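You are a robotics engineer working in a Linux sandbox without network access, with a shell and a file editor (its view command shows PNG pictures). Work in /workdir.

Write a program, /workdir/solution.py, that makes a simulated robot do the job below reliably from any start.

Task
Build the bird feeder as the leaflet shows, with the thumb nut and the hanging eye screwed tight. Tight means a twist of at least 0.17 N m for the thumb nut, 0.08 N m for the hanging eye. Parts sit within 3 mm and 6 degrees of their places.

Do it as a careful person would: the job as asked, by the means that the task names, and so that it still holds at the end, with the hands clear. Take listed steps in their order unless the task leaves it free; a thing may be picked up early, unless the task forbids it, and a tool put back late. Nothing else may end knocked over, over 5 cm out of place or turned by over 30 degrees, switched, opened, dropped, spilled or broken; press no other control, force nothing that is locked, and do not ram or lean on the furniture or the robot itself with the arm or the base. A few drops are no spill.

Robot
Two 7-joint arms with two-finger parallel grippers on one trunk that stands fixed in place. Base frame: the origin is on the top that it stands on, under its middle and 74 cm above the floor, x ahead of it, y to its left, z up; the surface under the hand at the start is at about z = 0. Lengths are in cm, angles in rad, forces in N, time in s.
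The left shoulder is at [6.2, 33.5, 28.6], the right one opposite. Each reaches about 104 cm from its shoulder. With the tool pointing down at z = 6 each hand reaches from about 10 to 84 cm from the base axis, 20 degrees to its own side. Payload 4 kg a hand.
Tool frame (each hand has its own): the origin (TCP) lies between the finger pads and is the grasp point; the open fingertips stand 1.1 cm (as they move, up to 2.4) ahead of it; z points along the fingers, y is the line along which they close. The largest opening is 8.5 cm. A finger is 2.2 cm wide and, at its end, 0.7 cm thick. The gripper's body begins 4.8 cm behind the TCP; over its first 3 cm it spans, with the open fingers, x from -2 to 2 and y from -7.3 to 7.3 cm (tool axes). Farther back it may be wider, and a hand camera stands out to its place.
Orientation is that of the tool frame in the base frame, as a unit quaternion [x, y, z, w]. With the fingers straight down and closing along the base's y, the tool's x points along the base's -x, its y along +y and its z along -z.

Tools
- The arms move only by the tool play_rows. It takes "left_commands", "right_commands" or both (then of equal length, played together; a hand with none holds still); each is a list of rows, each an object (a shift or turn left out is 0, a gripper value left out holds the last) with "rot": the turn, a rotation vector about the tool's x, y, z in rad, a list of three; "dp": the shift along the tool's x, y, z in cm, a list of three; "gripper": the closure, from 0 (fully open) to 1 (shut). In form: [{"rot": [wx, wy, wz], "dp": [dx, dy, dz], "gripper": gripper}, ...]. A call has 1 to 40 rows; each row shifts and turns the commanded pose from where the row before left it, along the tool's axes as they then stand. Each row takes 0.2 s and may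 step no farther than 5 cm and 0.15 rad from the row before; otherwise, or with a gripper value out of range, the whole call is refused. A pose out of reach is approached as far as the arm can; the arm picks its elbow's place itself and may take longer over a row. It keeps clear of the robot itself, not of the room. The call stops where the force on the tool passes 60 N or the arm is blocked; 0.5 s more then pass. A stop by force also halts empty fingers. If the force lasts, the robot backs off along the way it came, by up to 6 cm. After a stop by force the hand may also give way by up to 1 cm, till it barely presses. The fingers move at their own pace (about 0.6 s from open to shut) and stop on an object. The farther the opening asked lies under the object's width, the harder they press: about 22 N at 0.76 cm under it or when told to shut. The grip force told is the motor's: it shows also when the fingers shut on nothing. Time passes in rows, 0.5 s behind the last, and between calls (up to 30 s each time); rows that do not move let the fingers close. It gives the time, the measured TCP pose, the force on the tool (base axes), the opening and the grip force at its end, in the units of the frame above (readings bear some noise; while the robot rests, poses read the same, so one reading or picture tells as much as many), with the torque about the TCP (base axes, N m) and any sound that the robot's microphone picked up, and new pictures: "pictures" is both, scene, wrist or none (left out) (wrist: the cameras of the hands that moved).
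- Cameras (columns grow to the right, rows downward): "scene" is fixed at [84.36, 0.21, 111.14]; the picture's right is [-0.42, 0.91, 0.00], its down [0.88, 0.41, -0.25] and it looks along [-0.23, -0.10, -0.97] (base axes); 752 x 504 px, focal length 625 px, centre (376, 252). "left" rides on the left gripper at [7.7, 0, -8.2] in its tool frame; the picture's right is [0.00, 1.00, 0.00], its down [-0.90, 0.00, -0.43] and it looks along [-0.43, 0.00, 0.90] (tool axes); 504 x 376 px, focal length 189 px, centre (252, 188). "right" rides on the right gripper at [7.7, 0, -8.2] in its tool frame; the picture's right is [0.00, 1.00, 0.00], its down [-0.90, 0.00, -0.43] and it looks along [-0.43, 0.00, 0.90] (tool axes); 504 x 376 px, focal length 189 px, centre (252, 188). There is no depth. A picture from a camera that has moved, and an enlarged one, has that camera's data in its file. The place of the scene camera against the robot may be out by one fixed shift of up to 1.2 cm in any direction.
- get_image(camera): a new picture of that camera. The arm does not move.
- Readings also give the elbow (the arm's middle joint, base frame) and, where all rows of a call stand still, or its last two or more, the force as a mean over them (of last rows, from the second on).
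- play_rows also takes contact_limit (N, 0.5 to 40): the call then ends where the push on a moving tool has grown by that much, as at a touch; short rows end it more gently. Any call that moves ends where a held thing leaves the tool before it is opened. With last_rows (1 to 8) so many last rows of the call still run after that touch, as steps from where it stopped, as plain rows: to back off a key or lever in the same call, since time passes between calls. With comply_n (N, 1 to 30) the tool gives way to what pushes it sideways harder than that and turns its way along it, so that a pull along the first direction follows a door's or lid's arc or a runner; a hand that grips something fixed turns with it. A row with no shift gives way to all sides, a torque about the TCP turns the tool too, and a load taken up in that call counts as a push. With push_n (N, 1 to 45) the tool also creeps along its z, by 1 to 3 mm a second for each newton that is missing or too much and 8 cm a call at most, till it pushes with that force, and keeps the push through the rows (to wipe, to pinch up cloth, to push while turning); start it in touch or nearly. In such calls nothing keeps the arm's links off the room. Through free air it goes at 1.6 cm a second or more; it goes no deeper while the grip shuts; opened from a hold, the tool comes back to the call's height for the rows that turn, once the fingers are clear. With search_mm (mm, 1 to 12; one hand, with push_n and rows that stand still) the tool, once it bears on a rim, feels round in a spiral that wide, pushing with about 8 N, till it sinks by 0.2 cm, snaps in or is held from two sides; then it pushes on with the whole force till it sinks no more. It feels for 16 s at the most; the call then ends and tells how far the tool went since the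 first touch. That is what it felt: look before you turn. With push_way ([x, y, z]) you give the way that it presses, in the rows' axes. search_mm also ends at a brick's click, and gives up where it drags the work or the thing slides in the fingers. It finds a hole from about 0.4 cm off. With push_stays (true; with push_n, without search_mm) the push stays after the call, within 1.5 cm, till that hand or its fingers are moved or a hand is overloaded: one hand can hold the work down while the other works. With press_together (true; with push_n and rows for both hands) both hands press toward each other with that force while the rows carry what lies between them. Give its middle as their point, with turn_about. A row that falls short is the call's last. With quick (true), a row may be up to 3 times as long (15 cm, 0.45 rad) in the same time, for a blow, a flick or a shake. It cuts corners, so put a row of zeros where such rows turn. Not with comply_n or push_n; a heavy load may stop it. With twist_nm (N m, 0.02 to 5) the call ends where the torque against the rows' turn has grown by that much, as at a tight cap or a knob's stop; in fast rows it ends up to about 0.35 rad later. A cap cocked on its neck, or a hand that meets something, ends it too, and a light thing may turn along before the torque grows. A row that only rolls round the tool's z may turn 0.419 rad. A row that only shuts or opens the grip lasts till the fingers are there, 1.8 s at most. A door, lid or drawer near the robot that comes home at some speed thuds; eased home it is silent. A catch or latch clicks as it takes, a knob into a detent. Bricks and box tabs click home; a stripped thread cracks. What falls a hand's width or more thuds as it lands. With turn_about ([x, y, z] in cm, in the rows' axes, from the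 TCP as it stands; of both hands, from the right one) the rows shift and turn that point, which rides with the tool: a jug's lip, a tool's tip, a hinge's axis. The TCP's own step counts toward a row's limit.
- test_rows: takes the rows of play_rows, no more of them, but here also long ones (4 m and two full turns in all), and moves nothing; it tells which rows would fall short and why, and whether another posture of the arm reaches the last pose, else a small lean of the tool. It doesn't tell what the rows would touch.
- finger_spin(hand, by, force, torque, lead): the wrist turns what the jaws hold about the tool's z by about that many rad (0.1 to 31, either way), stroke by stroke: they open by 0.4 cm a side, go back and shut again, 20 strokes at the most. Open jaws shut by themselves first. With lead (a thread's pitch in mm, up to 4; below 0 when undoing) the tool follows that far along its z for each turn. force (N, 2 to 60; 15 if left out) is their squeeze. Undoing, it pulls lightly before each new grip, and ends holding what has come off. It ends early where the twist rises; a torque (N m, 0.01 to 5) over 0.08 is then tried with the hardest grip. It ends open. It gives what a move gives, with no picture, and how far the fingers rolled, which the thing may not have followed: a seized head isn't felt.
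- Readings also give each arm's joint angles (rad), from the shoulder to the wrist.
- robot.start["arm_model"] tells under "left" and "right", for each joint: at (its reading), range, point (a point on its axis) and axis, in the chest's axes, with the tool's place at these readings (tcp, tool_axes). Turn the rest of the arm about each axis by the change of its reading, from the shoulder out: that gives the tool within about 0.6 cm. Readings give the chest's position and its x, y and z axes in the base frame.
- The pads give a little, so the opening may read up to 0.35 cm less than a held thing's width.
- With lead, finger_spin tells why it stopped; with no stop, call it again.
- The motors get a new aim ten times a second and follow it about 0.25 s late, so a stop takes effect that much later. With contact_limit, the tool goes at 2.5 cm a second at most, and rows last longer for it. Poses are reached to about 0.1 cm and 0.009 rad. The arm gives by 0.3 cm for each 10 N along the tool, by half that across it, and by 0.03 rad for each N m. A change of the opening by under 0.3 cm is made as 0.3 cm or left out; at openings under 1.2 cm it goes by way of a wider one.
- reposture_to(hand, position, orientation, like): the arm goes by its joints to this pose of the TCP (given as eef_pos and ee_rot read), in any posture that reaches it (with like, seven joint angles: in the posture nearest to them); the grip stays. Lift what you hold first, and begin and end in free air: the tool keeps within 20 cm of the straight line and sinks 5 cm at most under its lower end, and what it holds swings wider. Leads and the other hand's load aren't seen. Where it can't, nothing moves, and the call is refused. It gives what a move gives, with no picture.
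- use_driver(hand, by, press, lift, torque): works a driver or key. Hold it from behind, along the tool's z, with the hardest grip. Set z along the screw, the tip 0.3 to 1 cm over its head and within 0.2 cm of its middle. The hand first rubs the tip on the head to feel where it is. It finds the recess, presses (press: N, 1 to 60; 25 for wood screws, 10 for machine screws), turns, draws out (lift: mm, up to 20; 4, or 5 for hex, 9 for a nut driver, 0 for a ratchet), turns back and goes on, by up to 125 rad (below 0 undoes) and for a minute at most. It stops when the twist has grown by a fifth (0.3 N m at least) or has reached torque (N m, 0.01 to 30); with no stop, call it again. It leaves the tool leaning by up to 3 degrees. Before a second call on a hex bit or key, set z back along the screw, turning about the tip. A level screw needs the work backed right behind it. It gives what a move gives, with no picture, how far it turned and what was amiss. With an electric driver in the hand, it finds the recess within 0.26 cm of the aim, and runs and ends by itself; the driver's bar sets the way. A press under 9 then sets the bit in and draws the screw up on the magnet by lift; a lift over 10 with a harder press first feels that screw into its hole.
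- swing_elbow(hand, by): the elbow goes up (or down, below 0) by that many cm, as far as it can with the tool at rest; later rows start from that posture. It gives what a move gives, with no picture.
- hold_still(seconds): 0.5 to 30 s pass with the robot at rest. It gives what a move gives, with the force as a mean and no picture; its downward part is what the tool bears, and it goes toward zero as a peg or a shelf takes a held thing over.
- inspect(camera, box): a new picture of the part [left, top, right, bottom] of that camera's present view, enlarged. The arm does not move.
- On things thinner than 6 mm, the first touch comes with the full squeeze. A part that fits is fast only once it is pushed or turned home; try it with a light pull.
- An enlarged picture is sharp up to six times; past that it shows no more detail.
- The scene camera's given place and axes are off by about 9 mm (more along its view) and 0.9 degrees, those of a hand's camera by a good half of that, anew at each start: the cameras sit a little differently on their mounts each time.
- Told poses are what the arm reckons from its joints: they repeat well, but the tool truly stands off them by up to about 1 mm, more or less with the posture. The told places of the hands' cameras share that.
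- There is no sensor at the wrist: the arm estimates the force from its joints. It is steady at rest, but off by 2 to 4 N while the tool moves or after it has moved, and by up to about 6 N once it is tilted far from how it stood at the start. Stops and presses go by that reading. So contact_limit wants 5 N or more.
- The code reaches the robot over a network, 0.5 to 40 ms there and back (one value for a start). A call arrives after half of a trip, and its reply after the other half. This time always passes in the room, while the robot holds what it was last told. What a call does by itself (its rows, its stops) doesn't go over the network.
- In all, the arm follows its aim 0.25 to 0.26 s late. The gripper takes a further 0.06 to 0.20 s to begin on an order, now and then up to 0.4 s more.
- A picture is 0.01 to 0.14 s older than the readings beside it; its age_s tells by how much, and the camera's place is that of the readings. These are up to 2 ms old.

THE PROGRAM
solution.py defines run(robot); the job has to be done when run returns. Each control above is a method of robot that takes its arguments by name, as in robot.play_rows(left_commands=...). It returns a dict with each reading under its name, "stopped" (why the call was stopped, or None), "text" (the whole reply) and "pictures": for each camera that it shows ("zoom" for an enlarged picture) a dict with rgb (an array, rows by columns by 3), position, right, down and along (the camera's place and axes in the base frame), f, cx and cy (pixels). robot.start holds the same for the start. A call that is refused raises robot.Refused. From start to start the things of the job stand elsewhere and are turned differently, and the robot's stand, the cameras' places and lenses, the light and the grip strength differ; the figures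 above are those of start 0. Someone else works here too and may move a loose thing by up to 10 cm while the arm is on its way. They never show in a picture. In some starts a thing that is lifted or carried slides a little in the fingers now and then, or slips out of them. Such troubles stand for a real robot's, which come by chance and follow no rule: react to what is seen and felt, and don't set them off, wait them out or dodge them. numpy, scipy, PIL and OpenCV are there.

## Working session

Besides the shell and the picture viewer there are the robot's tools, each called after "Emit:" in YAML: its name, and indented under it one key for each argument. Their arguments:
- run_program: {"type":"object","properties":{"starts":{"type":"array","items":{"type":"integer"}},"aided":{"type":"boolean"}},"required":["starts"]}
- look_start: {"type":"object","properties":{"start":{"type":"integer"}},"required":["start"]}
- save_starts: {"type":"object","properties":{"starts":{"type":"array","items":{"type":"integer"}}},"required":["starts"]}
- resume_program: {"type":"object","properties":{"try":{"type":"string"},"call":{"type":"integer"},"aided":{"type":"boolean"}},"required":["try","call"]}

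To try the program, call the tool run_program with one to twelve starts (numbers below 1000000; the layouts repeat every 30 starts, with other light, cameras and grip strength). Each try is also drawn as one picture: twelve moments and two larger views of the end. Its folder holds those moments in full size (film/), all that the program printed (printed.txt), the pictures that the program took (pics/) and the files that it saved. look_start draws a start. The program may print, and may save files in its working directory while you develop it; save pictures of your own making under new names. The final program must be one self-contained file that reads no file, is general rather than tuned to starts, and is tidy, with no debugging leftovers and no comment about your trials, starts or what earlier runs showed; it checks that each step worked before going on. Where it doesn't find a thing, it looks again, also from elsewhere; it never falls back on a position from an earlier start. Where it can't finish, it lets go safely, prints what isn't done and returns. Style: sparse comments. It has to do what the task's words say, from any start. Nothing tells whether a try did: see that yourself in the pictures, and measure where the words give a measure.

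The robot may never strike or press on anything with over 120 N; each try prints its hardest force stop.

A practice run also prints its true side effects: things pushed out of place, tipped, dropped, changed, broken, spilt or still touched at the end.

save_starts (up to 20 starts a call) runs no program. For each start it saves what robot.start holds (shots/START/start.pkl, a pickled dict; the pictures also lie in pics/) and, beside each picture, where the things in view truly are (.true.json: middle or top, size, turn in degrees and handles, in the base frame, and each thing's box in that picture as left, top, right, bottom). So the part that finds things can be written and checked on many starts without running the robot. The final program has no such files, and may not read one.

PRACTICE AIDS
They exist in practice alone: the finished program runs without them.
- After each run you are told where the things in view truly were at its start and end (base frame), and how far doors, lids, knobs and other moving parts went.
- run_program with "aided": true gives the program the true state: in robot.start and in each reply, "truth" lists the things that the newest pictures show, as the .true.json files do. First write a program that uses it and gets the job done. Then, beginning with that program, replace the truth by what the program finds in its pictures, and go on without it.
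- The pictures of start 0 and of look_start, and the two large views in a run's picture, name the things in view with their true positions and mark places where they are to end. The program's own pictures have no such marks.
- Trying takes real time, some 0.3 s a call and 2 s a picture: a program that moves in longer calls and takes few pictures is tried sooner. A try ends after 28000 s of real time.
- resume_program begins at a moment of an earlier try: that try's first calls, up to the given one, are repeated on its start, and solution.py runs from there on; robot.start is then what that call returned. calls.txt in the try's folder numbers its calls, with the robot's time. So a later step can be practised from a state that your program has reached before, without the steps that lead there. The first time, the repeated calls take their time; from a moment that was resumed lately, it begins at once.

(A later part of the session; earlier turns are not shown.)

```bash
cd /workdir/dev; cat f_see.py f_spot.py
```

```text
# ---------------------------------------------------------------- fitting shapes to pictures

def grown(mask, pixels):
    return cv2.dilate(mask, cv2.getStructuringElement(cv2.MORPH_ELLIPSE, (2 * pixels + 1,) * 2))


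class View:
    """A picture with its camera; error corrects the camera's told place, white is the table's colour in it."""

    def __init__(self, picture, error=None, white=(190, 180, 165), hand=None, balls=()):
        self.rgb = np.asarray(picture["rgb"])
        axes = np.column_stack([picture["right"], picture["down"], picture["along"]])
        self.told = Pose(picture["position"], Rotation.from_matrix(axes).as_matrix())
        self.frame = self.told @ (error or Pose())
        self.f, self.middle = float(picture["f"]), vec(picture["cx"], picture["cy"]) - 0.5
        self.size = vec(*self.rgb.shape[1::-1])
        self.white, self.hand, self.balls, self.tints = np.array(white, np.float32), hand, balls, {}
        self.smooth = cv2.GaussianBlur(self.rgb.astype(np.float32), (0, 0), 0.8)

    def tint(self, name):
        """How well each pixel has a colour, from 0 to 1."""
        if name not in self.tints:
            r, g, b = np.moveaxis(np.log((self.smooth + 4) / (self.white + 4)), 2, 0)
            hue, reach, least = TINTS[name]
            off = np.abs(wrap(np.arctan2(b - g, r - g) / DEG - hue, 360))
            fitting = np.clip(2.5 - 2 * off / reach, 0, 1) * np.clip(np.hypot(r - g, b - g) / least - 0.5, 0, 1)
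            self.tints[name] = fitting.astype(np.float32)
        return self.tints[name]

    def project(self, points):
        c = self.frame.local(points)
        return self.f * c[..., :2] / np.maximum(c[..., 2:], 1e-3) + self.middle

    def rays(self, pixels):
        flat = (np.asarray(pixels, float) - self.middle) / self.f
        return np.concatenate([flat, np.ones_like(flat[..., :1])], -1) @ self.frame.R.T

    def on_level(self, pixels, z):
        rays = self.rays(pixels)
        return self.frame.p + rays * (z - self.frame.p[2]) / np.minimum(rays[..., 2:], -1e-3)

    def scale(self, point):
        """Pixels to the centimetre at a point."""
        return self.f / max(self.frame.local(point)[2], 1.0)

    def shows(self, points, border=2):
        pixels = self.project(points)
        return (pixels > border).all(-1) & (pixels < self.size - 1 - border).all(-1) & (self.frame.local(points)[..., 2] > 1)

    def sample(self, image, pixels):
        pixels = np.asarray(pixels, np.float32)
        return cv2.remap(image, pixels[..., 0], pixels[..., 1], cv2.INTER_LINEAR, borderMode=cv2.BORDER_REPLICATE)

    def unhidden(self, points, things):
        """Which points have a free line to the camera."""
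        to_eye = self.frame.p - points
        length = np.linalg.norm(to_eye, axis=1)
        free, gone = np.ones(len(points), bool), np.full(len(points), 0.08)
        for centre, radius in self.balls:
            share = np.clip(((centre - points) * to_eye).sum(1) / length ** 2, 0, 1)
            free &= np.linalg.norm(points + share[:, None] * to_eye - centre, axis=1) > radius
        if self.hand and length.max(initial=0) > 18:
            free &= (length < 18) | (self.sample(self.hand_mask, self.project(points)[None])[0] == 0)
        live = np.flatnonzero(free)
        things = [thing for thing in things if thing.kind != "tube"]
        while len(live):
            here = points[live] + to_eye[live] * (gone[live] / length[live])[:, None]
            within = 1.5 + gone[live].min() / 4
            distance = np.min([np.full(len(live), within)] + [thing.distance(here, within) for thing in things], 0)
            if self.hand:
                distance = np.minimum(distance, distance_to(self.hand[1], self.hand[0].local(here), within + 0.1) - 0.06)
            free[live[distance < -0.015]] = False
            gone[live] += np.maximum(distance, 0.07 + 0.05 * gone[live])
            live = live[free[live] & (gone[live] < length[live] - 2)]
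        return free

    def patch(self, centre, radius, scale):
        """The view turned straight at a point, with so many pixels to the centimetre there."""
        along, size = unit(centre - self.frame.p), 2 * round(radius * scale) + 1
        right = unit(np.cross(self.frame.R[:, 1], along))
        patch = View({"rgb": np.zeros((size, size, 3), np.uint8), "position": self.frame.p, "right": right,
                      "down": np.cross(along, right), "along": along, "f": scale * norm(centre - self.frame.p),
                      "cx": size / 2, "cy": size / 2}, None, self.white, self.hand, self.balls)
        points = self.frame.p + 100 * patch.rays(np.dstack(np.meshgrid(np.arange(size), np.arange(size))))
        source = cv2.GaussianBlur(self.rgb.astype(np.float32), (0, 0), max(0.5, 0.7 * self.scale(centre) / scale))
        patch.smooth = np.where(self.shows(points, 0)[..., None], self.sample(source, self.project(points)), self.white)
        patch.rgb = patch.smooth.astype(np.uint8)
        return patch

    def silhouette(self, facets):
        mask = np.zeros(self.rgb.shape[:2], np.uint8)
        corners = self.project(facets[(self.frame.local(facets)[..., 2] > 1).all(1)])
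        for quad in np.rint(8 * corners[(corners.max(1) > 0).all(1) & (corners.min(1) < self.size).all(1)]).astype(np.int32):
            cv2.fillConvexPoly(mask, quad, 1, shift=3)
        return mask

    def hand_mask(self):
        facets = np.vstack([self.hand[0] @ solid.facets() for solid in self.hand[1]])
        return grown(self.silhouette(facets), min(math.ceil(0.012 * self.f), 15))

    def covered(self, things, margin):
        """The pixels that known things or the robot take up."""
        mask = self.silhouette(np.vstack([thing.pose @ FACETS[thing.kind] for thing in things] + [np.zeros((0, 4, 3))]))
        if self.hand:
            mask |= self.hand_mask
        for centre, radius in self.balls:
            if self.frame.local(centre)[2] > radius:
                cv2.circle(mask, np.rint(self.project(centre)).astype(int), round(radius * self.scale(centre)), 1, -1)
        return grown(mask, margin) > 0

    def edge_profiles(self, pixels, normals, reach, kind, painted):
        """The slope of colour along each outward normal, from -reach to reach, and how like the thing's edge it is."""
        steps = np.arange(-reach - 0.5, reach + 1)[None, :, None] * normals[:, None]
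        along = normals[:, None, ::-1] * vec(1, -1)
        colours = sum(self.sample(self.smooth, pixels[:, None] + steps + k * along) for k in (-2.0, 0.0, 2.0)) / 3
        slope = np.linalg.norm(np.diff(colours, axis=1), axis=2)
        clear = slope / (slope + 0.3 * np.sqrt(20 + colours.mean(2)[:, 1:] + colours.mean(2)[:, :-1]))
        if kind not in ("tube", "eye"):
            tint = self.sample(self.tint(TINT_OF[kind]), pixels[:, None] + steps[:, 1:] - 3 * normals[:, None])
            clear *= 1 - 0.65 * painted[:, None] * (1 - tint)
        return slope, clear


def seen_edges(view, thing, others, count):
    """Edge points of a thing that a view shows, in the thing's frame, their directions, and which are painted."""
    eye, spacing = thing.pose.local(view.frame.p), max(4 / view.scale(thing.centre), 0.06)
    found = [solid.edges(eye, spacing) for solid in SOLIDS[thing.kind]]
    points, ways, outs = (np.concatenate(part) for part in zip(*found))
    painted = np.repeat([solid.painted for solid in SOLIDS[thing.kind]], [len(edges[0]) for edges in found])
    ways *= np.where((np.cross(ways, points - eye) * outs).sum(1, keepdims=True) < 0, -1, 1)
    keep = np.flatnonzero(view.shows(thing.pose @ points, 4))
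    keep = keep[np.linspace(0, len(keep) - 1, min(len(keep), 2 * count)).astype(int)]
    keep = keep[view.unhidden(thing.pose @ points[keep], [thing] + others)]
    return points[keep], ways[keep], painted[keep]


def edge_motion(view, points, ways, centre):
    """Pixels and normals of edge points, and their motion across the edge with a shift and a turn about centre."""
    pixels = view.project(points)
    along = unit(view.project(points + 0.01 * ways) - pixels)
    normals = along[:, ::-1] * vec(1, -1)
    c = view.frame.local(points)
    slope = view.f / c[:, 2:] * np.column_stack([normals, -(normals * c[:, :2]).sum(1) / c[:, 2]]) @ view.frame.R.T
    return pixels, normals, np.hstack([slope, np.cross(points - centre, slope)])


def strongest_edges(view, pixels, normals, width, kind, painted):
    """The offset of the likeliest edge from each pixel, and how clear it is (0 to 1)."""
    reach = math.ceil(2.5 * width) + 1
    slope, clear = view.edge_profiles(pixels, normals, reach, kind, painted)
    offsets = np.arange(-reach + 1, reach)
    left, middle, right = slope[:, :-2], slope[:, 1:-1], slope[:, 2:]
    clear = clear[:, 1:-1] * (middle >= left) * (middle > right)
    best = np.argmax(clear ** 2 * np.exp(-0.5 * (offsets / width) ** 2), 1)
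    rows = np.arange(len(best))
    a, b, c = left[rows, best], middle[rows, best], right[rows, best]
    return offsets[best] + np.clip(0.5 * (a - c) / np.minimum(a - 2 * b + c, -1e-6), -0.5, 0.5), clear[rows, best]


@dataclass
class Fit:
    pose: Pose
    support: float = 0.0
    count: int = 0
    centre: np.ndarray = None
    information: np.ndarray = field(default_factory=lambda: np.zeros((6, 6)))


def fit_shape(views, kind, pose, spread, axes=np.eye(3), others=(), centre=None, search=True, count=350):
    """Fits a thing to the edges in pictures. spread: its doubt in shift and turn along axes, about centre."""
    centre = pose @ BOUNDS[kind][0] if centre is None else centre
    basis = np.kron(np.eye(2), axes) * spread
    others = [thing for thing in others if thing.kind != "trunk"]
    x = np.zeros(6)

    def posed(x):
        twist = basis @ x
        return pose.turned(twist[3:], centre).shifted(twist[:3])

    def in_views(x, edges):
        now, pivot = posed(x), centre + (basis @ x)[:3]
        for view, (points, ways, painted) in zip(views, edges):
            if len(points):
                pixels, normals, motion = edge_motion(view, now @ points, ways @ now.R.T, pivot)
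                yield view, pixels, normals, painted, motion @ basis

    random = np.random.default_rng(0)
    for size in (1.0, 0.3) if search else ():
        edges = [seen_edges(view, Thing(kind, posed(x)), others, count // 2) for view in views]
        profiles = []
        for view, pixels, normals, painted, motion in in_views(x, edges):
            typical = np.median(np.linalg.norm(motion, axis=1)) * size
            reach = int(np.clip(3.5 * typical, 5, 120))
            clear = view.edge_profiles(pixels, normals, reach, kind, painted)[1]
            profiles.append((clear.astype(np.float32), motion, reach, typical))
        if not profiles:
            return Fit(pose)
        mean, scatter = np.zeros(6), np.eye(6) * size ** 2
        for blur in (0.14, 0.1, 0.07, 0.04):
            trials = np.vstack([mean, random.multivariate_normal(mean, scatter * 1.5, 1500)])
            score = -0.002 * ((x + trials) ** 2).sum(1)
            for clear, motion, reach, typical in profiles:
                soft = cv2.dilate(clear, np.ones((1, 1 + 2 * int(blur * typical)), np.uint8))
                soft = cv2.GaussianBlur(soft, (0, 1), max(0.6, blur * typical / 2))
                index = np.clip(np.rint(trials @ motion.T).astype(int) + reach, 0, 2 * reach)
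                score += soft[np.arange(len(soft)), index].sum(1) / sum(len(p[0]) for p in profiles)
            elite = trials[np.argsort(-score)[:25]]
            mean, scatter = elite[:3].mean(0), np.cov(elite.T) + np.eye(6) * (blur * size / 3) ** 2
        x = x + mean
    for width, fresh in ((4, True), (2.5, False), (1.5, True), (1.2, False)):
        if fresh:
            edges = [seen_edges(view, Thing(kind, posed(x)), others, count) for view in views]
        found = [(*strongest_edges(view, pixels, normals, width, kind, painted), motion)
                 for view, pixels, normals, painted, motion in in_views(x, edges)]
        if not found:
            return Fit(pose)
        offsets, clear, motion = (np.concatenate(part) for part in zip(*found))
        step = np.zeros(6)
        for _ in range(6):
            weight = 0.3 * clear ** 2 / (1 + ((offsets - motion @ step) / (0.6 * width)) ** 2) ** 2
            normal = motion.T @ (motion * weight[:, None])
            step = np.linalg.solve(normal + np.eye(6), motion.T @ (weight * offsets) - x)
        x = x + step
    support = np.mean(np.clip(clear / 0.55, 0, 1) ** 2 * (np.abs(offsets - motion @ step) < 1.3))
    back = np.linalg.inv(basis)
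    return Fit(posed(x), float(support), len(offsets), centre + (basis @ x)[:3], back.T @ normal @ back)


def lens_error_from(sightings, pose):
    """The camera's offset on its mount that makes the fits of one fixed thing agree. sightings: (told camera, fit)."""
    arm_noise = np.diag([0.04] * 3 + [0.0008] * 3) ** 2
    terms = []
    for told, used, fit in sightings:
        lever = np.eye(6)
        lever[:3, 3:] = np.cross(fit.centre - told.p, np.eye(3))
        doubt = np.linalg.inv(fit.information + 1e-6 * np.eye(6)) + lever @ arm_noise @ lever.T
        terms.append((told, used.inverse(), fit, np.linalg.inv(np.linalg.cholesky(doubt))))

    def unpack(x):
        return Pose(x[:3], turn(x[3:6])), Pose(pose.p + x[6:9], turn(x[9:]) @ pose.R)

    def misfit(x):
        error, true = unpack(x)
        out = [x[:3] / 0.5, x[3:6] / 0.012, [true.p[2] / 0.1], true.R[:2, 2] / 0.002]
        for told, back, fit, weights in terms:
            moved = told @ error @ back
            seen = moved @ fit.pose
            pivot = fit.pose.local(fit.centre)
            out.append(weights @ np.concatenate([seen @ pivot - true @ pivot, rotvec_of(seen.R @ true.R.T)]))
        return np.concatenate(out)

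    result = least_squares(misfit, np.zeros(12), loss="soft_l1", f_scale=2.0, x_scale=([0.1] * 3 + [0.002] * 3) * 2)
    return *unpack(result.x), float(np.sqrt(np.mean(result.fun ** 2)))


# ---------------------------------------------------------------- spotting things

# Green, orange and blank spots on the leaflet: across from its middle, and up its face.
LEAFLET_SPOTS = (
    [(-15, 20.7), (-5, 20.3), (2.6, 19.8), (7.6, 19.8), (12.6, 19.8), (17.6, 19.8), (15, 23.1), (-17, 10.8), (-13.4, 10.8),
     (-5.1, 14.8), (4.8, 10.6), (15, 10.8), (5, 2.3), (12.1, 4.4), (18.1, 4.4)],
    [(15, 15), (5, 6.3), (13.8, 4.4), (16.4, 4.4), (15.1, 5.7), (15.1, 3.1)],
    [(x, t) for x in (-19, -10, 0, 10, 19) for t in (15, 24)] + [(x, t) for x in (-10, 0) for t in (2, 6, 11)] + [(-19, 5)])


def find_leaflet(view, known):
    """The leaflet's pose by the colours of its pictures, and how well they fit."""
    spots = [vec(0, -9.7, 0) + np.array(group) @ [(1, 0, 0), unit((0, 13.2, 26.5))] for group in LEAFLET_SPOTS]
    green, orange = view.tint("green"), view.tint("orange")
    blank = np.clip(5 * (view.smooth / view.white).min(2) - 2.5, 0, 1) * (1 - np.maximum(green, orange))
    hidden, unknown = view.covered(known, 4), (0.2, 0.2, 0.7)
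    maps = [np.where(hidden, value, image).astype(np.float32) for image, value in zip((green, orange, blank), unknown)]

    def scores(places, yaw):
        found = []
        for group, image, value in zip(spots, blurred, unknown):
            points = places[:, None] + group @ rot_z(yaw).T
            found.append(np.where(view.shows(points), view.sample(image, view.project(points)), value).mean(1))
        return (0.65 * found[0] + 0.35 * found[1]) * found[2]

    best = (0.0, vec(45, 0, 0), 0.0)
    for reach, step, swing, turns in ((90, 1.5, PI, 61), (3, 0.4, 0.15, 15), (0.6, 0.15, 0.03, 7)):
        _, place, middle = best
        grid = np.arange(-reach, reach + 0.01, step)
        places = place + np.stack(np.meshgrid(grid, grid, [0]), -1).reshape(-1, 3)
        places = places[(np.abs(places[:, 0] - 45) < 50) & view.shows(places + 10 * UP, -100)]
        blurred = [cv2.GaussianBlur(image, (0, 0), np.clip(0.5 * step * view.scale(place), 1, 5)) for image in maps]
        best = (0.0, place, middle)
        for yaw in middle + np.linspace(-swing, swing, turns):
            facing = places[(view.frame.p - places) @ (rot_z(yaw) @ vec(0, -2, 1)) > 0]
            if len(facing):
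                score = scores(facing, yaw)
                best = max(best, (score.max(), facing[score.argmax()], yaw), key=lambda entry: entry[0])
    return Pose(best[1], rot_z(best[2])), best[0]


def outlines(image, faint):
    """Edges as doubled angles, so that a slope counts alike either way."""
    dx, dy = (np.atleast_3d(cv2.Sobel(image, cv2.CV_32F, *order, scale=1 / 8)) for order in ((1, 0), (0, 1)))
    xx, yy, xy = (dx * dx).sum(2), (dy * dy).sum(2), (dx * dy).sum(2)
    return np.dstack([xx - yy, 2 * xy]) / (xx + yy + faint ** 2)[..., None]


def colour_of(view, tint):
    """Steel also shows as anything grey that is much darker or lighter than the table."""
    if tint != "steel":
        return view.tint(tint)
    ratio = np.log((view.smooth + 4) / (view.white + 4))
    light = ratio.mean(2) - np.log(cv2.medianBlur(view.rgb, 61).mean(2) + 4) + np.log(view.white.mean() + 4)
    stark = np.clip(np.maximum(light / 0.08, -light / 0.25) - 1, 0, 1) * np.clip(10 * (ratio[..., 2] - ratio[..., 0]) + 1, 0, 1)
    return np.maximum(view.tint(tint), stark) * (1 - view.tint("green"))


def resting(kind, tilt, yaw, floor=0.0):
    """The pose of a thing at rest with its middle over the origin."""
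    R = rot_z(yaw) @ rot_x(tilt * DEG)
    return Pose(vec(*-(R @ BOUNDS[kind][0])[:2], floor - (tilt and (SKINS[kind] @ R.T)[:, 2].min())), R)


@functools.cache
def rests(kind):
    poses = []
    for tilt in RESTS[kind]:
        upright = tilt % 180 == 0
        span = 1 if upright and kind in ROUND + ("base",) else 180 if upright or kind in ("ring", "tube") else 360
        poses += [resting(kind, tilt, yaw * DEG) for yaw in range(0, span, 5 if kind == "holder" else 10 if kind == "perch" else 15)]
    return poses


class Matcher:
    """Slides the silhouettes of things over the part of a picture round a point."""

    def __init__(self, view, kind, centre, reach, known):
        self.kind, self.centre = kind, centre
        size = np.linalg.norm(PAINTED[kind] - BOUNDS[kind][0], axis=2).max() + 1.5
        self.scale = 4 if size > 6 else 8
        self.patch = view.patch(centre, size + reach, self.scale)
        self.canvas = view.patch(centre, size, self.scale)
        covered, colour = self.patch.covered(known, 1), colour_of(self.patch, TINT_OF[kind])
        edges = outlines(self.patch.smooth, 0.02 * view.white.mean())
        for thing in known:
            if thing.kind in ON_TOP and thing.distance(centre[None], size + reach)[0] < size + reach:
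                lines = np.zeros(covered.shape, np.uint8)
                x, y = np.rint(self.patch.project(thing.pose @ seen_edges(self.patch, thing, [], 1000)[0])).astype(int).T
                lines[y, x] = 1
                edges[grown(lines, 2) > 0] = 0
        self.maps = np.dstack([np.where(covered, 0.3, colour), colour * ~covered, edges]).astype(np.float32)

    def scores(self, pose):
        inside = self.canvas.silhouette(pose @ PAINTED[self.kind])
        round_it = grown(inside, 4) - grown(inside, 1)
        edges = outlines(cv2.GaussianBlur(inside.astype(np.float32), (0, 0), 0.8), 1.0)
        pattern = np.dstack([inside / inside.sum(), -0.7 * round_it / round_it.sum(), edges / np.linalg.norm(edges, axis=2).sum()])
        return cv2.matchTemplate(self.maps, pattern.astype(np.float32), cv2.TM_CCORR) / 2

    def best(self, poses):
        """For each pose, its score and where it fits best; the best first."""
        found = []
        for pose in poses:
            middle = pose @ BOUNDS[self.kind][0]
            pose = pose.shifted(self.patch.on_level(self.patch.middle, middle[2]) - middle)
            scores = self.scores(pose)
            _, score, _, corner = cv2.minMaxLoc(scores)
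            there = self.patch.on_level(self.patch.middle + corner - (vec(*scores.shape) - 1) / 2, middle[2])
            found.append((score, pose.shifted(there - pose @ BOUNDS[self.kind][0])))
        return sorted(found, key=lambda entry: -entry[0])


def blobs(view, kind, known):
    """Patches of a thing's colour on the table that no known thing accounts for: their middles and half sizes."""
    mask = ((colour_of(view, TINT_OF[kind]) > 0.5) & ~view.covered(known, 2)).astype(np.uint8)
    mask = cv2.morphologyEx(cv2.morphologyEx(mask, cv2.MORPH_CLOSE, np.ones((3, 3))), cv2.MORPH_OPEN, np.ones((3, 3)))
    _, _, stats, middles = cv2.connectedComponentsWithStats(mask)
    least, most = {"base": (40, 600), "holder": (30, 400), "roof": (20, 300), "tube": (5, 200), "ring": (4, 200)}.get(kind, (1.2, 100))
    for (_, _, width, height, area), middle in zip(stats[1:], middles[1:]):
        point = view.on_level(middle, 1.5)
        scale = view.scale(point)
        if -25 < point[0] < 100 and abs(point[1]) < 95 and least < area / scale ** 2 < most and max(width, height) < 40 * scale:
            yield point, np.clip(max(width, height) / scale / 2, 1.5, 10)


def on_table(view, thing, known):
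    """Whether what shows round a thing is mostly bare table."""
    radius = np.linalg.norm(PAINTED[thing.kind] - BOUNDS[thing.kind][0], axis=2).max()
    patch = view.patch(thing.centre, radius + 3, 3)
    inside = patch.silhouette(thing.pose @ FACETS[thing.kind])
    round_it = (grown(inside, 7) > grown(inside, 2)) & ~patch.covered(known, 2)
    ratio = np.log((patch.smooth[round_it] + 4) / (view.white + 4))
    return round_it.sum() < 40 or np.mean((np.ptp(ratio, axis=1) < 0.09) & (ratio.mean(1) > -0.35)) > 0.55


def best_turn(view, thing):
    """The turn of the base at which its sockets show best."""
    points, ways, painted = seen_edges(view, thing, [], 600)

    def score(pose):
        pixels, normals, _ = edge_motion(view, pose @ points, ways @ pose.R.T, thing.centre)
        return view.edge_profiles(pixels, normals, 2, thing.kind, painted)[1].max(1)[on_sockets].mean()

    on_sockets = np.abs(np.hypot(*points[:, :2].T) - SOCKET_RADIUS) < 1
    poses = [thing.pose @ Pose(R=rot_z(angle * DEG)) for angle in range(-45, 45, 2)]
    return max(poses, key=score) if on_sockets.any() else thing.pose
```

```bash
cd /workdir/dev; cat g_look.py
```

```text
# ---------------------------------------------------------------- looking

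def zoom_box(view, points, margin):
    """The part of a picture that holds the points."""
    pixels = np.clip(view.project(points), 0, view.size)
    pad = margin * view.scale(points.mean(0))
    low, high = pixels.min(0) - pad, pixels.max(0) + pad
    half = view.size * np.clip(((high - low) / view.size).max(), 1 / 6, 1) / 2
    middle = np.clip((low + high) / 2, half, view.size - half)
    return [int(round(v)) for v in (*(middle - half), *(middle + half))]


def table_colour(view):
    """The commonest pale colour in front of the robot."""
    points = view.on_level(np.dstack(np.meshgrid(*(np.arange(0, n, 3) for n in view.size))), 0)
    near = (np.abs(points[..., 0] - 45) < 35) & (np.abs(points[..., 1]) < 60) & ~view.covered([], 0)[::3, ::3]
    colours = view.smooth[::3, ::3][near if near.sum() > 500 else ...].reshape(-1, 3) + 4
    hues = np.log(colours[:, [0, 2]] / colours[:, 1:2])
    pale = (colours[:, 1] > 0.8 * np.percentile(colours[:, 1], 85)) & (colours.max(1) < 256) & (np.abs(hues) < 0.4).all(1)
    colours, hues = colours[pale], hues[pale]
    if len(colours) < 50:
        return view.white
    counts = np.histogram2d(*hues.T, bins=80, range=[(-0.4, 0.4)] * 2)[0]
    peak = (np.array(np.unravel_index(cv2.GaussianBlur(counts, (0, 0), 1).argmax(), counts.shape)) + 0.5) / 100 - 0.4
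    return np.median(colours[np.linalg.norm(hues - peak, axis=1) < 0.025], 0) - 4


class Camera:
    """Finds things and keeps track of them."""

    def __init__(self, rig, name):
        self.rig, self.name = rig, name
        self.wide = View(rig.state["pictures"][name])
        self.error, self.white, self.calibrated = Pose(), table_colour(self.wide), False

    def picture(self, points, margin):
        if points is None:
            return self.rig.call("get_image", camera=self.name)["pictures"][self.name]
        return self.rig.call("inspect", camera=self.name, box=zoom_box(self.wide, points, margin))["pictures"]["zoom"]

    def close_up(self, kind, pose, margin):
        """The nut is enlarged less, so that its knurl passes for a smooth rim."""
        return self.view(pose @ SKINS[kind], max(margin, 3.0) if kind == "nut" else margin)

    def beside(self, thing):
        return [other for other in self.rig.things if other is not thing and norm(other.centre - thing.centre) < 40]

    def doubt_at(self, point):
        return 0.003 * norm(point - self.wide.frame.p) if self.calibrated else 0.025 * norm(point - self.wide.frame.p)

    def fit_standing(self, thing, doubt, views=None, sink=0.08, lean=None):
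        """Fits a thing that rests on a level surface."""
        views = views or [self.close_up(thing.kind, thing.pose, 0.4 + 2 * doubt)]
        lean = lean or (0.003 if thing.level else 0.03)
        spin = 1e-4 if thing.kind in ROUND and thing.level else min(0.25, 0.01 + doubt / BOUNDS[thing.kind][1] / 1.5)
        return fit_shape(views, thing.kind, thing.pose, [doubt, doubt, sink, lean, lean, spin], others=self.beside(thing))

    def guesses(self, view, kind, point, reach):
        """How a thing, or one that looks much like it, may lie round a point: scores and things, the best first."""
        found = []
        alike = [thing for thing in self.rig.things if TINT_OF.get(thing.kind, TINT_OF[kind]) == TINT_OF[kind]]
        for kind in ("cone", "nut") if TINT_OF[kind] == "yellow" else (kind,):
            for score, pose in Matcher(view, kind, point, reach, alike).best(rests(kind)):
                found.append((score - 0.05 * (pose.tilt > 0.1 and kind != "eye"), Thing(kind, pose)))
        return sorted(found, key=lambda entry: -entry[0])

    def refine(self, view, thing):
        """Puts a guessed pose right; tells how well the thing's edges show."""
        loose = {} if self.calibrated else {"sink": 1.0, "lean": 0.015}
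        centre = thing.centre
        if thing.kind == "base":
            thing.pose = self.fit_standing(thing, 0.3, [view], **loose).pose
            thing.pose = best_turn(view, thing)
        fit = self.fit_standing(thing, 0.25, [view], **loose)
        if not thing.level and fit.support < 0.8:
            leaning = self.fit_standing(thing, 0.3, [view], 0.3, 0.2)
            fit = leaning if leaning.support > fit.support + 0.1 else fit
        if thing.level:
            middle = fit.pose @ BOUNDS[thing.kind][0]
            fit.pose = fit.pose.shifted(view.on_level(view.project(middle), centre[2]) - middle)
            up = rot_x(PI * (thing.pose.tilt > 1))
            R = rot_z(0 if thing.kind in ROUND else fit.pose.yaw) @ up
            fit.pose = Pose(fit.pose @ BOUNDS[thing.kind][0] - R @ BOUNDS[thing.kind][0], R)
        thing.pose, thing.doubt = fit.pose, self.doubt_at(thing.centre)
        return fit.support * (fit.count > 40)

    def confirm(self, guess):
        """Looks closely at a guess; gives the thing that is there, if any."""
        view, best = self.close_up(guess.kind, guess.pose, 2.5), (1.15, None)
        guesses = self.guesses(view, guess.kind, guess.centre, 1.5)
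        for score, rough in guesses[:5]:
            if score < max(0.3, guesses[0][0] - 0.15) or best[0] > score + 0.88:
                break
            for floor in self.rig.floors(rough):
                there = view.on_level(view.project(rough.centre), rough.centre[2] + floor)
                thing = Thing(rough.kind, rough.pose.shifted(there - rough.centre))
                support = self.refine(view, thing)
                LOG('confirm', self.name, thing.kind, round(score, 2), round(support, 2), thing.pose.p.round(1), round(thing.pose.tilt / DEG), self.rig.plausible(thing))
                if support < 0.4:
                    break
                merit, thing = (score + support, thing) if self.rig.plausible(thing) else (score + support - 0.15, None)
                if support > 0.6 and merit > best[0]:
                    best = merit, thing
        return best[1]

    def find(self, view, kind, spots, least):
        """Tries spots, the likeliest first; tells whether anything was found."""
        guesses = [self.guesses(view, kind, point, reach)[0] for point, reach in spots]
        count = len(self.rig.things)
        LOG('spots', kind, [(round(s, 2), *g.centre[:2].round()) for s, g in guesses if s > 0.3])
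        guesses = [(score, guess) for score, guess in guesses if score > least and on_table(view, guess, self.rig.things)]
        for _, guess in sorted(guesses, key=lambda entry: -entry[0])[:6]:
            thing = kind in self.rig.missing() and self.confirm(guess)
            if thing and thing.kind in self.rig.missing():
                self.rig.add(thing)
        return len(self.rig.things) > count

    def search(self, view, kinds=tuple(COUNTS)):
        """Adds the missing things that a view shows."""
        rig = self.rig
        for kind in kinds:
            tried = []
            while kind in rig.missing() and kind != "leaflet":
                spots = [(point, reach) for point, reach in blobs(view, kind, rig.things) if all(norm(point - old) > 0.7 for old in tried)]
                tried += [point for point, _ in spots]
                if not self.find(view, kind, spots, 0.42):
                    break
            if kind == "leaflet" and kind in rig.missing():
                pose, score = find_leaflet(view, rig.things)
                LOG('leaflet', round(score, 2))
                if score > 0.36:
                    rig.add(Thing(kind, pose, 0.5 + self.doubt_at(pose.p)))
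        for kind in set(kinds) & set(rig.missing()) - set(FIXTURES):
            points = np.array([thing.pose @ vec(x, y, 3) for thing in rig.things for x, y in ON_TOP.get(thing.kind, ())]).reshape(-1, 3)
            points = points[view.shows(points, 5)]
            self.find(view, kind, [(point, 3.5) for point in points[view.unhidden(points, [])]], 0.27)

    def review(self, view, things):
        """Forgets those things that a view shows to be gone, and puts the others right."""
        for thing in things:
            points = (thing.pose @ SKINS[thing.kind])[::5]
            if np.mean(view.shows(points, 5) & view.unhidden(points, [t for t in self.beside(thing) if not t.fitted])) < 0.7:
                continue
            doubt = max(0.2, thing.doubt, self.doubt_at(thing.centre))
            fit = self.fit_standing(thing, doubt, [view])
            if fit.support < 0.55:
                fit = self.fit_standing(thing, doubt)
            if fit.count > 25 and (fit.support < 0.42 or norm(fit.pose.p - thing.pose.p) > 0.3 + 2 * doubt):
                LOG('gone', self.name, thing.kind, round(fit.support, 2), np.round(fit.pose.p - thing.pose.p, 2))
                self.rig.forget(thing)
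            elif fit.support > 0.6 and self.doubt_at(thing.centre) < thing.doubt:
                self.rig.move(thing, standing(thing, fit.pose), self.doubt_at(thing.centre))


class SceneCamera(Camera):
    def __init__(self, rig):
        super().__init__(rig, "scene")

    def view(self, points=None, margin=0.4):
        """A new picture, enlarged round the points if there are any."""
        balls = [ball for arm in self.rig.arms.values() for ball in arm.screen(True)]
        return View(self.picture(points, margin), self.error, self.white, None, balls)

    def calibrate(self, base):
        """Finds where the camera stands, from the base whose place the hands have measured."""
        self.white = table_colour(self.view())
        view = self.close_up("base", base.pose, 6.0)
        seen = Matcher(view, "base", base.centre, 6.0, []).best([base.pose])[0][1]
        views = [self.close_up("base", seen, 1.5), self.view(seen @ DISH, 1.5)]
        for doubt in (1.0, 0.3):
            fit = fit_shape(views, "base", seen, doubt * vec(0.5, 0.5, 1.0, 0.015, 0.015, 0.03))
            seen = fit.pose
        LOG('scene', round(fit.support, 2), np.round(seen.p - base.pose.p, 2))
        if fit.support < 0.5:
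            raise Failed("the scene camera does not show the base clearly")
        self.wide.frame = base.pose @ seen.inverse() @ self.wide.told
        self.error, self.calibrated = self.wide.told.inverse() @ self.wide.frame, True


class HandCamera(Camera):
    def __init__(self, arm):
        super().__init__(arm.rig, arm.name)
        self.arm, self.mount = arm, arm.pose.inverse() @ self.wide.told

    def view(self, points=None, margin=0.4):
        """A new picture, enlarged round the points if there are any."""
        arm = self.arm
        self.wide.frame = arm.pose @ self.mount @ self.error
        picture = self.picture(points, margin)
        pads, rest = hand_solids(arm.gap)
        if arm.held:
            arm.held.pose = arm.pose @ arm.hold
        return View(picture, self.error, self.white, (arm.pose, pads + rest[:7]), arm.screen(False) + arm.other.screen(True))

    def fit_held(self, view=None):
        """Fits the thing between the fingers, as near as may be to where it sat before."""
        arm, others = self.arm, self.beside(self.arm.held)
        view = view or self.close_up(arm.held.kind, arm.pose @ arm.hold, 0.9)

        def fit(doubt):
            spread = doubt * vec(0.25, 0.06, 0.25, 0.015, 0.08, 0.02)
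            return fit_shape([view], arm.held.kind, arm.pose @ arm.hold, spread, arm.pose.R, others, arm.pose @ vec(0, 0, 1.2), doubt > 0.5)

        best = fit(0.1)
        sight = unit(best.pose.p - view.frame.p)
        for doubt in (1.0, 2.5):
            if best.support < 0.75:
                loose = fit(doubt)
                if loose.support > best.support + 0.08 + 0.3 * min(abs((loose.pose.p - best.pose.p) @ sight), 0.5):
                    best = loose
        return best

    def calibrate(self, thing):
        """Finds how the camera sits on its mount, from views of one thing all round."""
        arm = self.arm
        top = max((thing.pose @ SKINS[thing.kind])[:, 2].max(), 8)
        sightings, seen = [], Thing(thing.kind, thing.pose)

        def sight():
            doubt = 0.7 if sightings else 0.7 + thing.doubt
            views = [self.view(seen.pose @ SKINS[seen.kind], 2.5 * doubt)]
            if seen.kind == "base":
                views.insert(0, self.view(seen.pose @ DISH, 2.5 * doubt))
            fit = fit_shape(views, seen.kind, seen.pose, [doubt, doubt, 0.5, 0.012, 0.012, 0.05], others=self.beside(thing))
            if fit.support > 0.45:
                sightings.append((views[0].told, views[0].frame, fit))
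                if len(sightings) > 1:
                    self.error, seen.pose, misfit = lens_error_from(sightings, seen.pose)
                    return misfit
                seen.pose = fit.pose
            return math.inf

        inward = unit((arm.chain.shoulder - thing.centre) * vec(1, 1, 0))
        spots = [vec(*thing.centre[:2], top + rise) + nearer * inward for rise, nearer in ((5, 0), (10, 0), (10, 6))]
        rolls = ([Leg(Pose(spot, tool_axes(arm.pose.yaw + start + way * k)), arm.gap) for k in (0, 2, 4)]
                 for spot in spots for start in (0, 0.8, -0.8, 1.6, -1.6, 2.4, -2.4, PI) for way in (1, -1))
        roll = next((legs for legs in rolls if len(arm.postures_for(legs)[0]) and arm.way_clear(legs[0].pose, legs)), None)
        if not roll:
            raise Blocked(f"the {arm.name} hand cannot look down on the {thing.kind}")
        arm.travel(roll)
        self.white = table_colour(self.view())
        for leg in roll:
            arm.go([leg.pose])
            misfit = sight()
        for back in (0, 1.2, 2.4):
            yaw = roll[2].pose.yaw - back * np.sign(wrap(roll[1].pose.yaw - roll[0].pose.yaw))
            leg = Leg(Pose(roll[0].pose.p + (2 * UP if top > 10 else -3 * UP) + 2 * heading(yaw), tool_axes(yaw, 30 * DEG)), arm.gap)
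            if len(sightings) < 5 and arm.can_follow(arm.q, arm.pose, [leg])[0][0] and arm.way_clear(arm.pose, [leg]):
                arm.go([leg.pose])
                misfit = sight()
        if len(sightings) < 3 or misfit > 1.5:
            self.error = Pose()
            raise Failed(f"the views of the {thing.kind} do not agree")
        self.rig.move(thing, standing(thing, seen.pose))
        self.calibrated = True
        LOG('cal', self.name, thing.kind, len(sightings), round(misfit, 2), np.round(self.error.p, 2), show(thing.pose), self.rig.state['time'])


def standing(thing, pose):
    """A fitted pose, set level at the thing's height if it stands upright."""
    if not thing.level:
        return pose
    return Pose(vec(*pose.p[:2], thing.pose.p[2]), rot_z(0 if thing.kind in ROUND else pose.yaw - thing.pose.yaw) @ thing.pose.R)


def port_yaw(view, ring):
    """The turn of a ring that puts its brass ports where the picture shows them, and how clearly."""
    angles = np.arange(0, 360, 2) * DEG
    rim = np.arange(12) * PI / 6
    around = angles[:, None] + 0.5 / 2.95 * np.cos(rim)
    points = ring.pose @ np.stack([2.97 * np.cos(around), 2.97 * np.sin(around), 1.6 + 0.5 * np.sin(rim) + 0 * around], -1)
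    facing = ((points - ring.centre) * unit(view.frame.p - points)).sum(-1) > 0.8
    r, g, b = np.moveaxis(view.sample(view.smooth, view.project(points)), -1, 0)
    brass = np.clip((r - b) / (r + g + b + 20) * 5 - 0.2, 0, 1) * (r > 0.95 * g) * facing * view.shows(points)
    score = brass.mean(1).reshape(4, -1).sum(0)
    mean = np.sum(score ** 4 * np.exp(4j * angles[:45]))
    return np.angle(mean) / 4, score.max()
```

```bash
cd /workdir/dev; cat h_plan.py
```

```text
# ---------------------------------------------------------------- choosing grips

RISE = 7.0


@dataclass(eq=False)
class Grip:
    """A way to hold a thing: the tool's pose in the thing's frame."""
    tool: Pose
    width: float
    cost: float
    final: bool


def grips(height, width, depth, leans, final=(), spins=(0,), across=0.0, cost=0.0):
    """Grips that pinch a thing's axis at a height, that deep between the fingertips; leans and spins in degrees."""
    found = []
    for rank, lean in enumerate(leans):
        for spin in spins:
            R = tool_axes(spin * DEG, lean * DEG)
            tool = Pose(height * UP - R @ vec(across, 0, fingertip(width) - depth), R)
            found.append(Grip(tool, width, cost + 0.25 * rank, lean in final))
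    return found


GRIPS = {
    "perch": grips(4.0, 5.0, 1.2, (22, 32, 14, 42, 0, -20, -40), (22, 32, 14, 42), (90,))
    + grips(4.0, 1.2, 0.9, (0, 25, -25, 45, -45), cost=1.0)
    + grips(4.0, 5.0, 0.38, (41, 33), (41, 33), (90,), across=-0.75, cost=1.0)
    + grips(4.0, 5.0, 0.38, (-46, -54), spins=(90,), across=0.75, cost=1.0)
    + grips(4.0, 5.0, 0.45, (-86, 86), spins=(90,), cost=1.0),
    "cone": grips(2.9, 1.8, 0.9, (36, 43, 0, 20, -20, -40), (36, 43)),
    "ring": grips(3.35, 5.9, 1.1, (36, 41), (36, 41), (0, 15, 30, 45, 60, 75)) + grips(2.0, 5.9, 1.2, (0, 20, -20, -40), cost=1.0),
    "tube": grips(3.8, 5.0, 1.3, (36, 43, 0, 20, -20, -40), (36, 43)),
    "roof": grips(3.8, 2.36, 1.0, (0,), (0,)) + grips(4.2, 2.36, 0.85, (15, -15, 30, -30), (15, -15), cost=0.5),
    "nut": grips(1.0, 2.5, 0.7, (0,), (0,)) + grips(1.4, 2.5, 0.65, (20, -20, 40, -40), cost=0.5),
    "eye": grips(2.56, 0.56, 0.9, (0,), (0,)) + grips(2.9, 0.56, 0.8, (25, -25, 45, -45), cost=0.5)
    + grips(2.56, 2.7, 0.38, (-68, -71), spins=(90,), across=0.72)
    + grips(2.56, 2.7, 0.38, (42,), spins=(90,), across=-0.72, cost=0.5)
    + grips(0.5, 2.0, 0.8, (108, 88, 128), spins=(90,), cost=0.5),
}


def symmetries(kind, lying=False):
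    """The turns of a thing that leave it the same."""
    count = 2 if lying or kind in ("perch", "eye") else 4 if kind == "ring" else 24
    return [Pose(R=rot_z(2 * PI * k / count)) for k in range(count)]


@dataclass
class Visit:
    """A way down to where a thing is taken or left. place: the thing's pose there."""
    arm: Arm
    thing: Thing
    legs: list
    place: Pose
    cost: float
    grip: Grip = None
    seat: Seat = None

    @property
    def tool(self):
        return self.legs[1].pose


def ease(arm, tool):
    """A rough cost of a pose for an arm; infinite where it is plainly out of reach."""
    line = tool.p - arm.chain.wrist * tool.R[:, 2] - arm.chain.shoulder
    span = norm(line)
    if tool.R[2, 2] > -0.3 or abs(tool.R[2, 1]) > 0.3 or not 26 < span < arm.chain.upper + arm.chain.fore - 0.8:
        return math.inf
    return ((span - 52) / 20) ** 2 + 0.1 * abs(wrap(tool.yaw - arm.pose.yaw)) + 2 * max(0, unit(line) @ tool.R[:, 2] - 0.2)


def good_visits(visits, enough):
    """The first few visits that can be made, the likeliest first."""
    for visit in sorted((v for v in visits if v.cost < math.inf), key=lambda v: v.cost):
        arm, legs = visit.arm, visit.legs
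        if any(other is arm and tool.apart(visit.tool) < 5 for other, tool in arm.rig.barred):
            continue
        if enough and arm.tool_clear([visit.tool], legs[1]) and len(arm.chain.postures(visit.tool)[0]):
            costs = arm.postures_for(legs)[1]
            if len(costs) and arm.way_clear(legs[0].pose, legs):
                visit.cost += costs.min() + (0 if arm.tool_clear([visit.tool], replace(legs[1], room=1.0)) else 0.6)
                enough -= 1
                yield visit


def best_visit(visits, enough):
    return min(good_visits(visits, enough), key=lambda visit: visit.cost, default=None)


@functools.cache
def can_stand(grip):
    """Whether a thing in this grip can be stood upright on the table."""
    pads, rest = hand_solids(grip.width)
    return grip.tool.R[2, 2] < -0.3 and min((grip.tool @ solid.skin(3.0))[:, 2].min() for solid in pads + rest) > 0.1


def on_rod(rig, place):
    return norm((place.p - rig.base.pose.p)[:2]) < 2


def visit_to_take(arm, thing, grip, enough=3):
    rise = max(RISE, ROD_TOP + 2 - thing.pose.p[2]) if on_rod(arm.rig, thing.pose) else RISE
    visits = []
    for symmetry in symmetries(thing.kind, thing.pose.tilt > 0.5):
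        tool = thing.pose @ symmetry @ grip.tool
        for margin, extra in ((1.0, 0.0), (0.5, 1.0)):
            gap = min(grip.width + 2 * margin, OPEN)
            legs = [Leg(tool.shifted(rise * UP), gap, 1.0), Leg(tool, gap, 0.3, spare=(thing,), table=0.06),
                    Leg(tool, grip.width, 0.1, spare=(thing,), table=0.06)]
            visits.append(Visit(arm, thing, legs, thing.pose, grip.cost + extra + ease(arm, tool), grip))
    return best_visit(visits, enough)


def visit_to_seat(arm, thing, hold, width, seats, enough=3):
    base, visits = arm.rig.base, []
    for seat in seats:
        for symmetry in symmetries("nut" if seat.kind == "eye" else seat.kind):
            place = base.pose @ seat.pose @ symmetry
            tool = place @ hold.inverse()
            rise = RISE if seat.kind == "perch" else ROD_TOP + RISE - place.p[2]
            legs = [Leg(tool.shifted(rise * UP), width, 1.0, hold @ SKINS[seat.kind], (thing,)),
                    Leg(tool, width + 1.0, 0.2, spare=(thing,)),
                    Leg(tool @ Pose((0, 0, -6)), width + 1.0, 0.2, spare=(thing,))]
            if seat.kind in SCREWED:
                legs[2:] = [Leg(tool @ Pose(R=rot_z(roll)), 4.0, 0.2, spare=(thing,)) for roll in (PI / 2, PI, PI + 0.3)]
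            visits.append(Visit(arm, thing, legs, place, (ease(arm, tool) + ease(arm, legs[0].pose)) / 2, seat=seat))
    return best_visit(visits, enough)


def visits_to_lay(arm, thing, hold, width, places):
    for place in places:
        tool = place @ hold.inverse()
        legs = [Leg(tool.shifted(RISE * UP), width, 1.0, hold @ SKINS[thing.kind], (thing,)),
                Leg(tool, min(width + 2.0, OPEN), 1.0, spare=(thing,), table=-0.15)]
        yield Visit(arm, thing, legs, place, ease(arm, tool))


def table_points(rig, margin, step):
    """A grid over the part of the table where things have been seen."""
    hull = cv2.convexHull(np.array(rig.ground or [(25, -40), (25, 40), (65, 40), (65, -40)], np.float32))
    grid = itertools.product(np.arange(-30, 100, step), np.arange(-90, 90, step))
    return np.array([(x, y, 1.5) for x, y in grid if cv2.pointPolygonTest(hull, (x, y), True) > -margin]).reshape(-1, 3)


def free_spots(rig, thing):
    """Open places on the table, with the room round each."""
    spots = table_points(rig, -1.5, 3.0)
    room = np.min([other.distance(spots, 20) - other.doubt for other in rig.things if other is not thing], 0)
    room -= np.linalg.norm(SKINS[thing.kind][:, :2], axis=1).max()
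    return [(spot * vec(1, 1, 0), min(r, 9.0)) for spot, r in zip(spots, room) if r > 2.5]


def places_at(thing, grip, spot):
    """Poses at a spot, turned all ways: upright if the grip allows, else as the thing lay."""
    tilt = 0 if can_stand(grip) else min(RESTS[thing.kind], key=lambda tilt: abs(tilt * DEG - thing.pose.tilt))
    sides = [0, PI] if tilt else [0]
    return [resting(thing.kind, tilt, yaw).shifted(spot) @ Pose(R=rot_z(side)) for yaw in np.arange(18) * PI / 9 for side in sides]


class Planner:
    """Finds which hand takes which thing for a step, and where the thing is set down between."""

    def __init__(self, rig, seats):
        self.rig, self.seats, self.kind = rig, seats, seats[0].kind
        self.endings = {}

    def ending(self, arm, grip, thing):
        """The cost of seating the thing from a grip, or None."""
        if (arm, grip) not in self.endings:
            visit = grip.final and visit_to_seat(arm, thing, grip.tool.inverse(), grip.width, self.seats, 2)
            self.endings[arm, grip] = visit.cost if visit else None
        return self.endings[arm, grip]

    def direct(self, thing, enough=3):
        """Takings from which the thing goes straight to its seat."""
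        found = []
        for arm in self.rig.workers():
            fitting = (grip for grip in GRIPS[self.kind] if self.ending(arm, grip, thing) is not None)
            visits = filter(None, (visit_to_take(arm, thing, grip, enough) for grip in fitting))
            for visit in itertools.islice(visits, enough):
                visit.cost += self.endings[arm, visit.grip]
                found.append(visit)
        return found

    def takings(self, thing, upright_only=False):
        grips = [grip for grip in GRIPS[self.kind] if not upright_only or can_stand(grip)]
        visits = (visit_to_take(arm, thing, grip, 1) for arm in self.rig.workers() for grip in grips)
        return sorted(filter(None, visits), key=lambda visit: visit.cost)

    def relay(self, arm, thing, hold, grip):
        """A visit that sets a thing down where it is a step nearer to its seat."""
        finishers = [a for a in self.rig.workers() if any(self.ending(a, g, thing) is not None for g in GRIPS[self.kind])]
        upright = can_stand(grip)
        if not finishers or (not upright and thing.pose.tilt < 0.5):
            return None

        def remoteness(spot, a):
            return ((norm((spot - a.chain.shoulder)[:2]) - 47) / 16) ** 2

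        spots = sorted(free_spots(self.rig, thing),
                       key=lambda s: remoteness(s[0], arm) + min(remoteness(s[0], a) for a in finishers) - s[1] / 2.5)
        tried = []
        for spot, _ in spots:
            if len(tried) == 10:
                break
            if any(norm(spot - other) < 7 for other in tried):
                continue
            tried.append(spot)
            for visit in good_visits(visits_to_lay(arm, thing, hold, grip.width, places_at(thing, grip, spot)), 6):
                with self.rig.supposing(thing, visit.place):
                    if self.direct(thing, 1) or (not upright and self.takings(thing, True)):
                        return visit
        return None

    def choose(self, things):
        """The best visit to take one of the things."""
        def cost(visit):
            return visit.cost + (visit.arm is not self.rig.active)

        with self.rig.supposing():
            visits = [min(found, key=cost) for found in map(self.direct, things) if found]
            if visits:
                return max(visits, key=lambda visit: visit.cost - 2 * (visit.arm is not self.rig.active))
            visits = [visit for thing in things for visit in self.takings(thing)]
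            for visit in sorted(visits, key=lambda v: cost(v) + 10 * (not can_stand(v.grip)))[:8]:
                if self.relay(visit.arm, visit.thing, visit.grip.tool.inverse(), visit.grip):
                    return visit
        self.rig.barred.clear()
        raise Failed(f"no way to take the {self.kind} is free")
```

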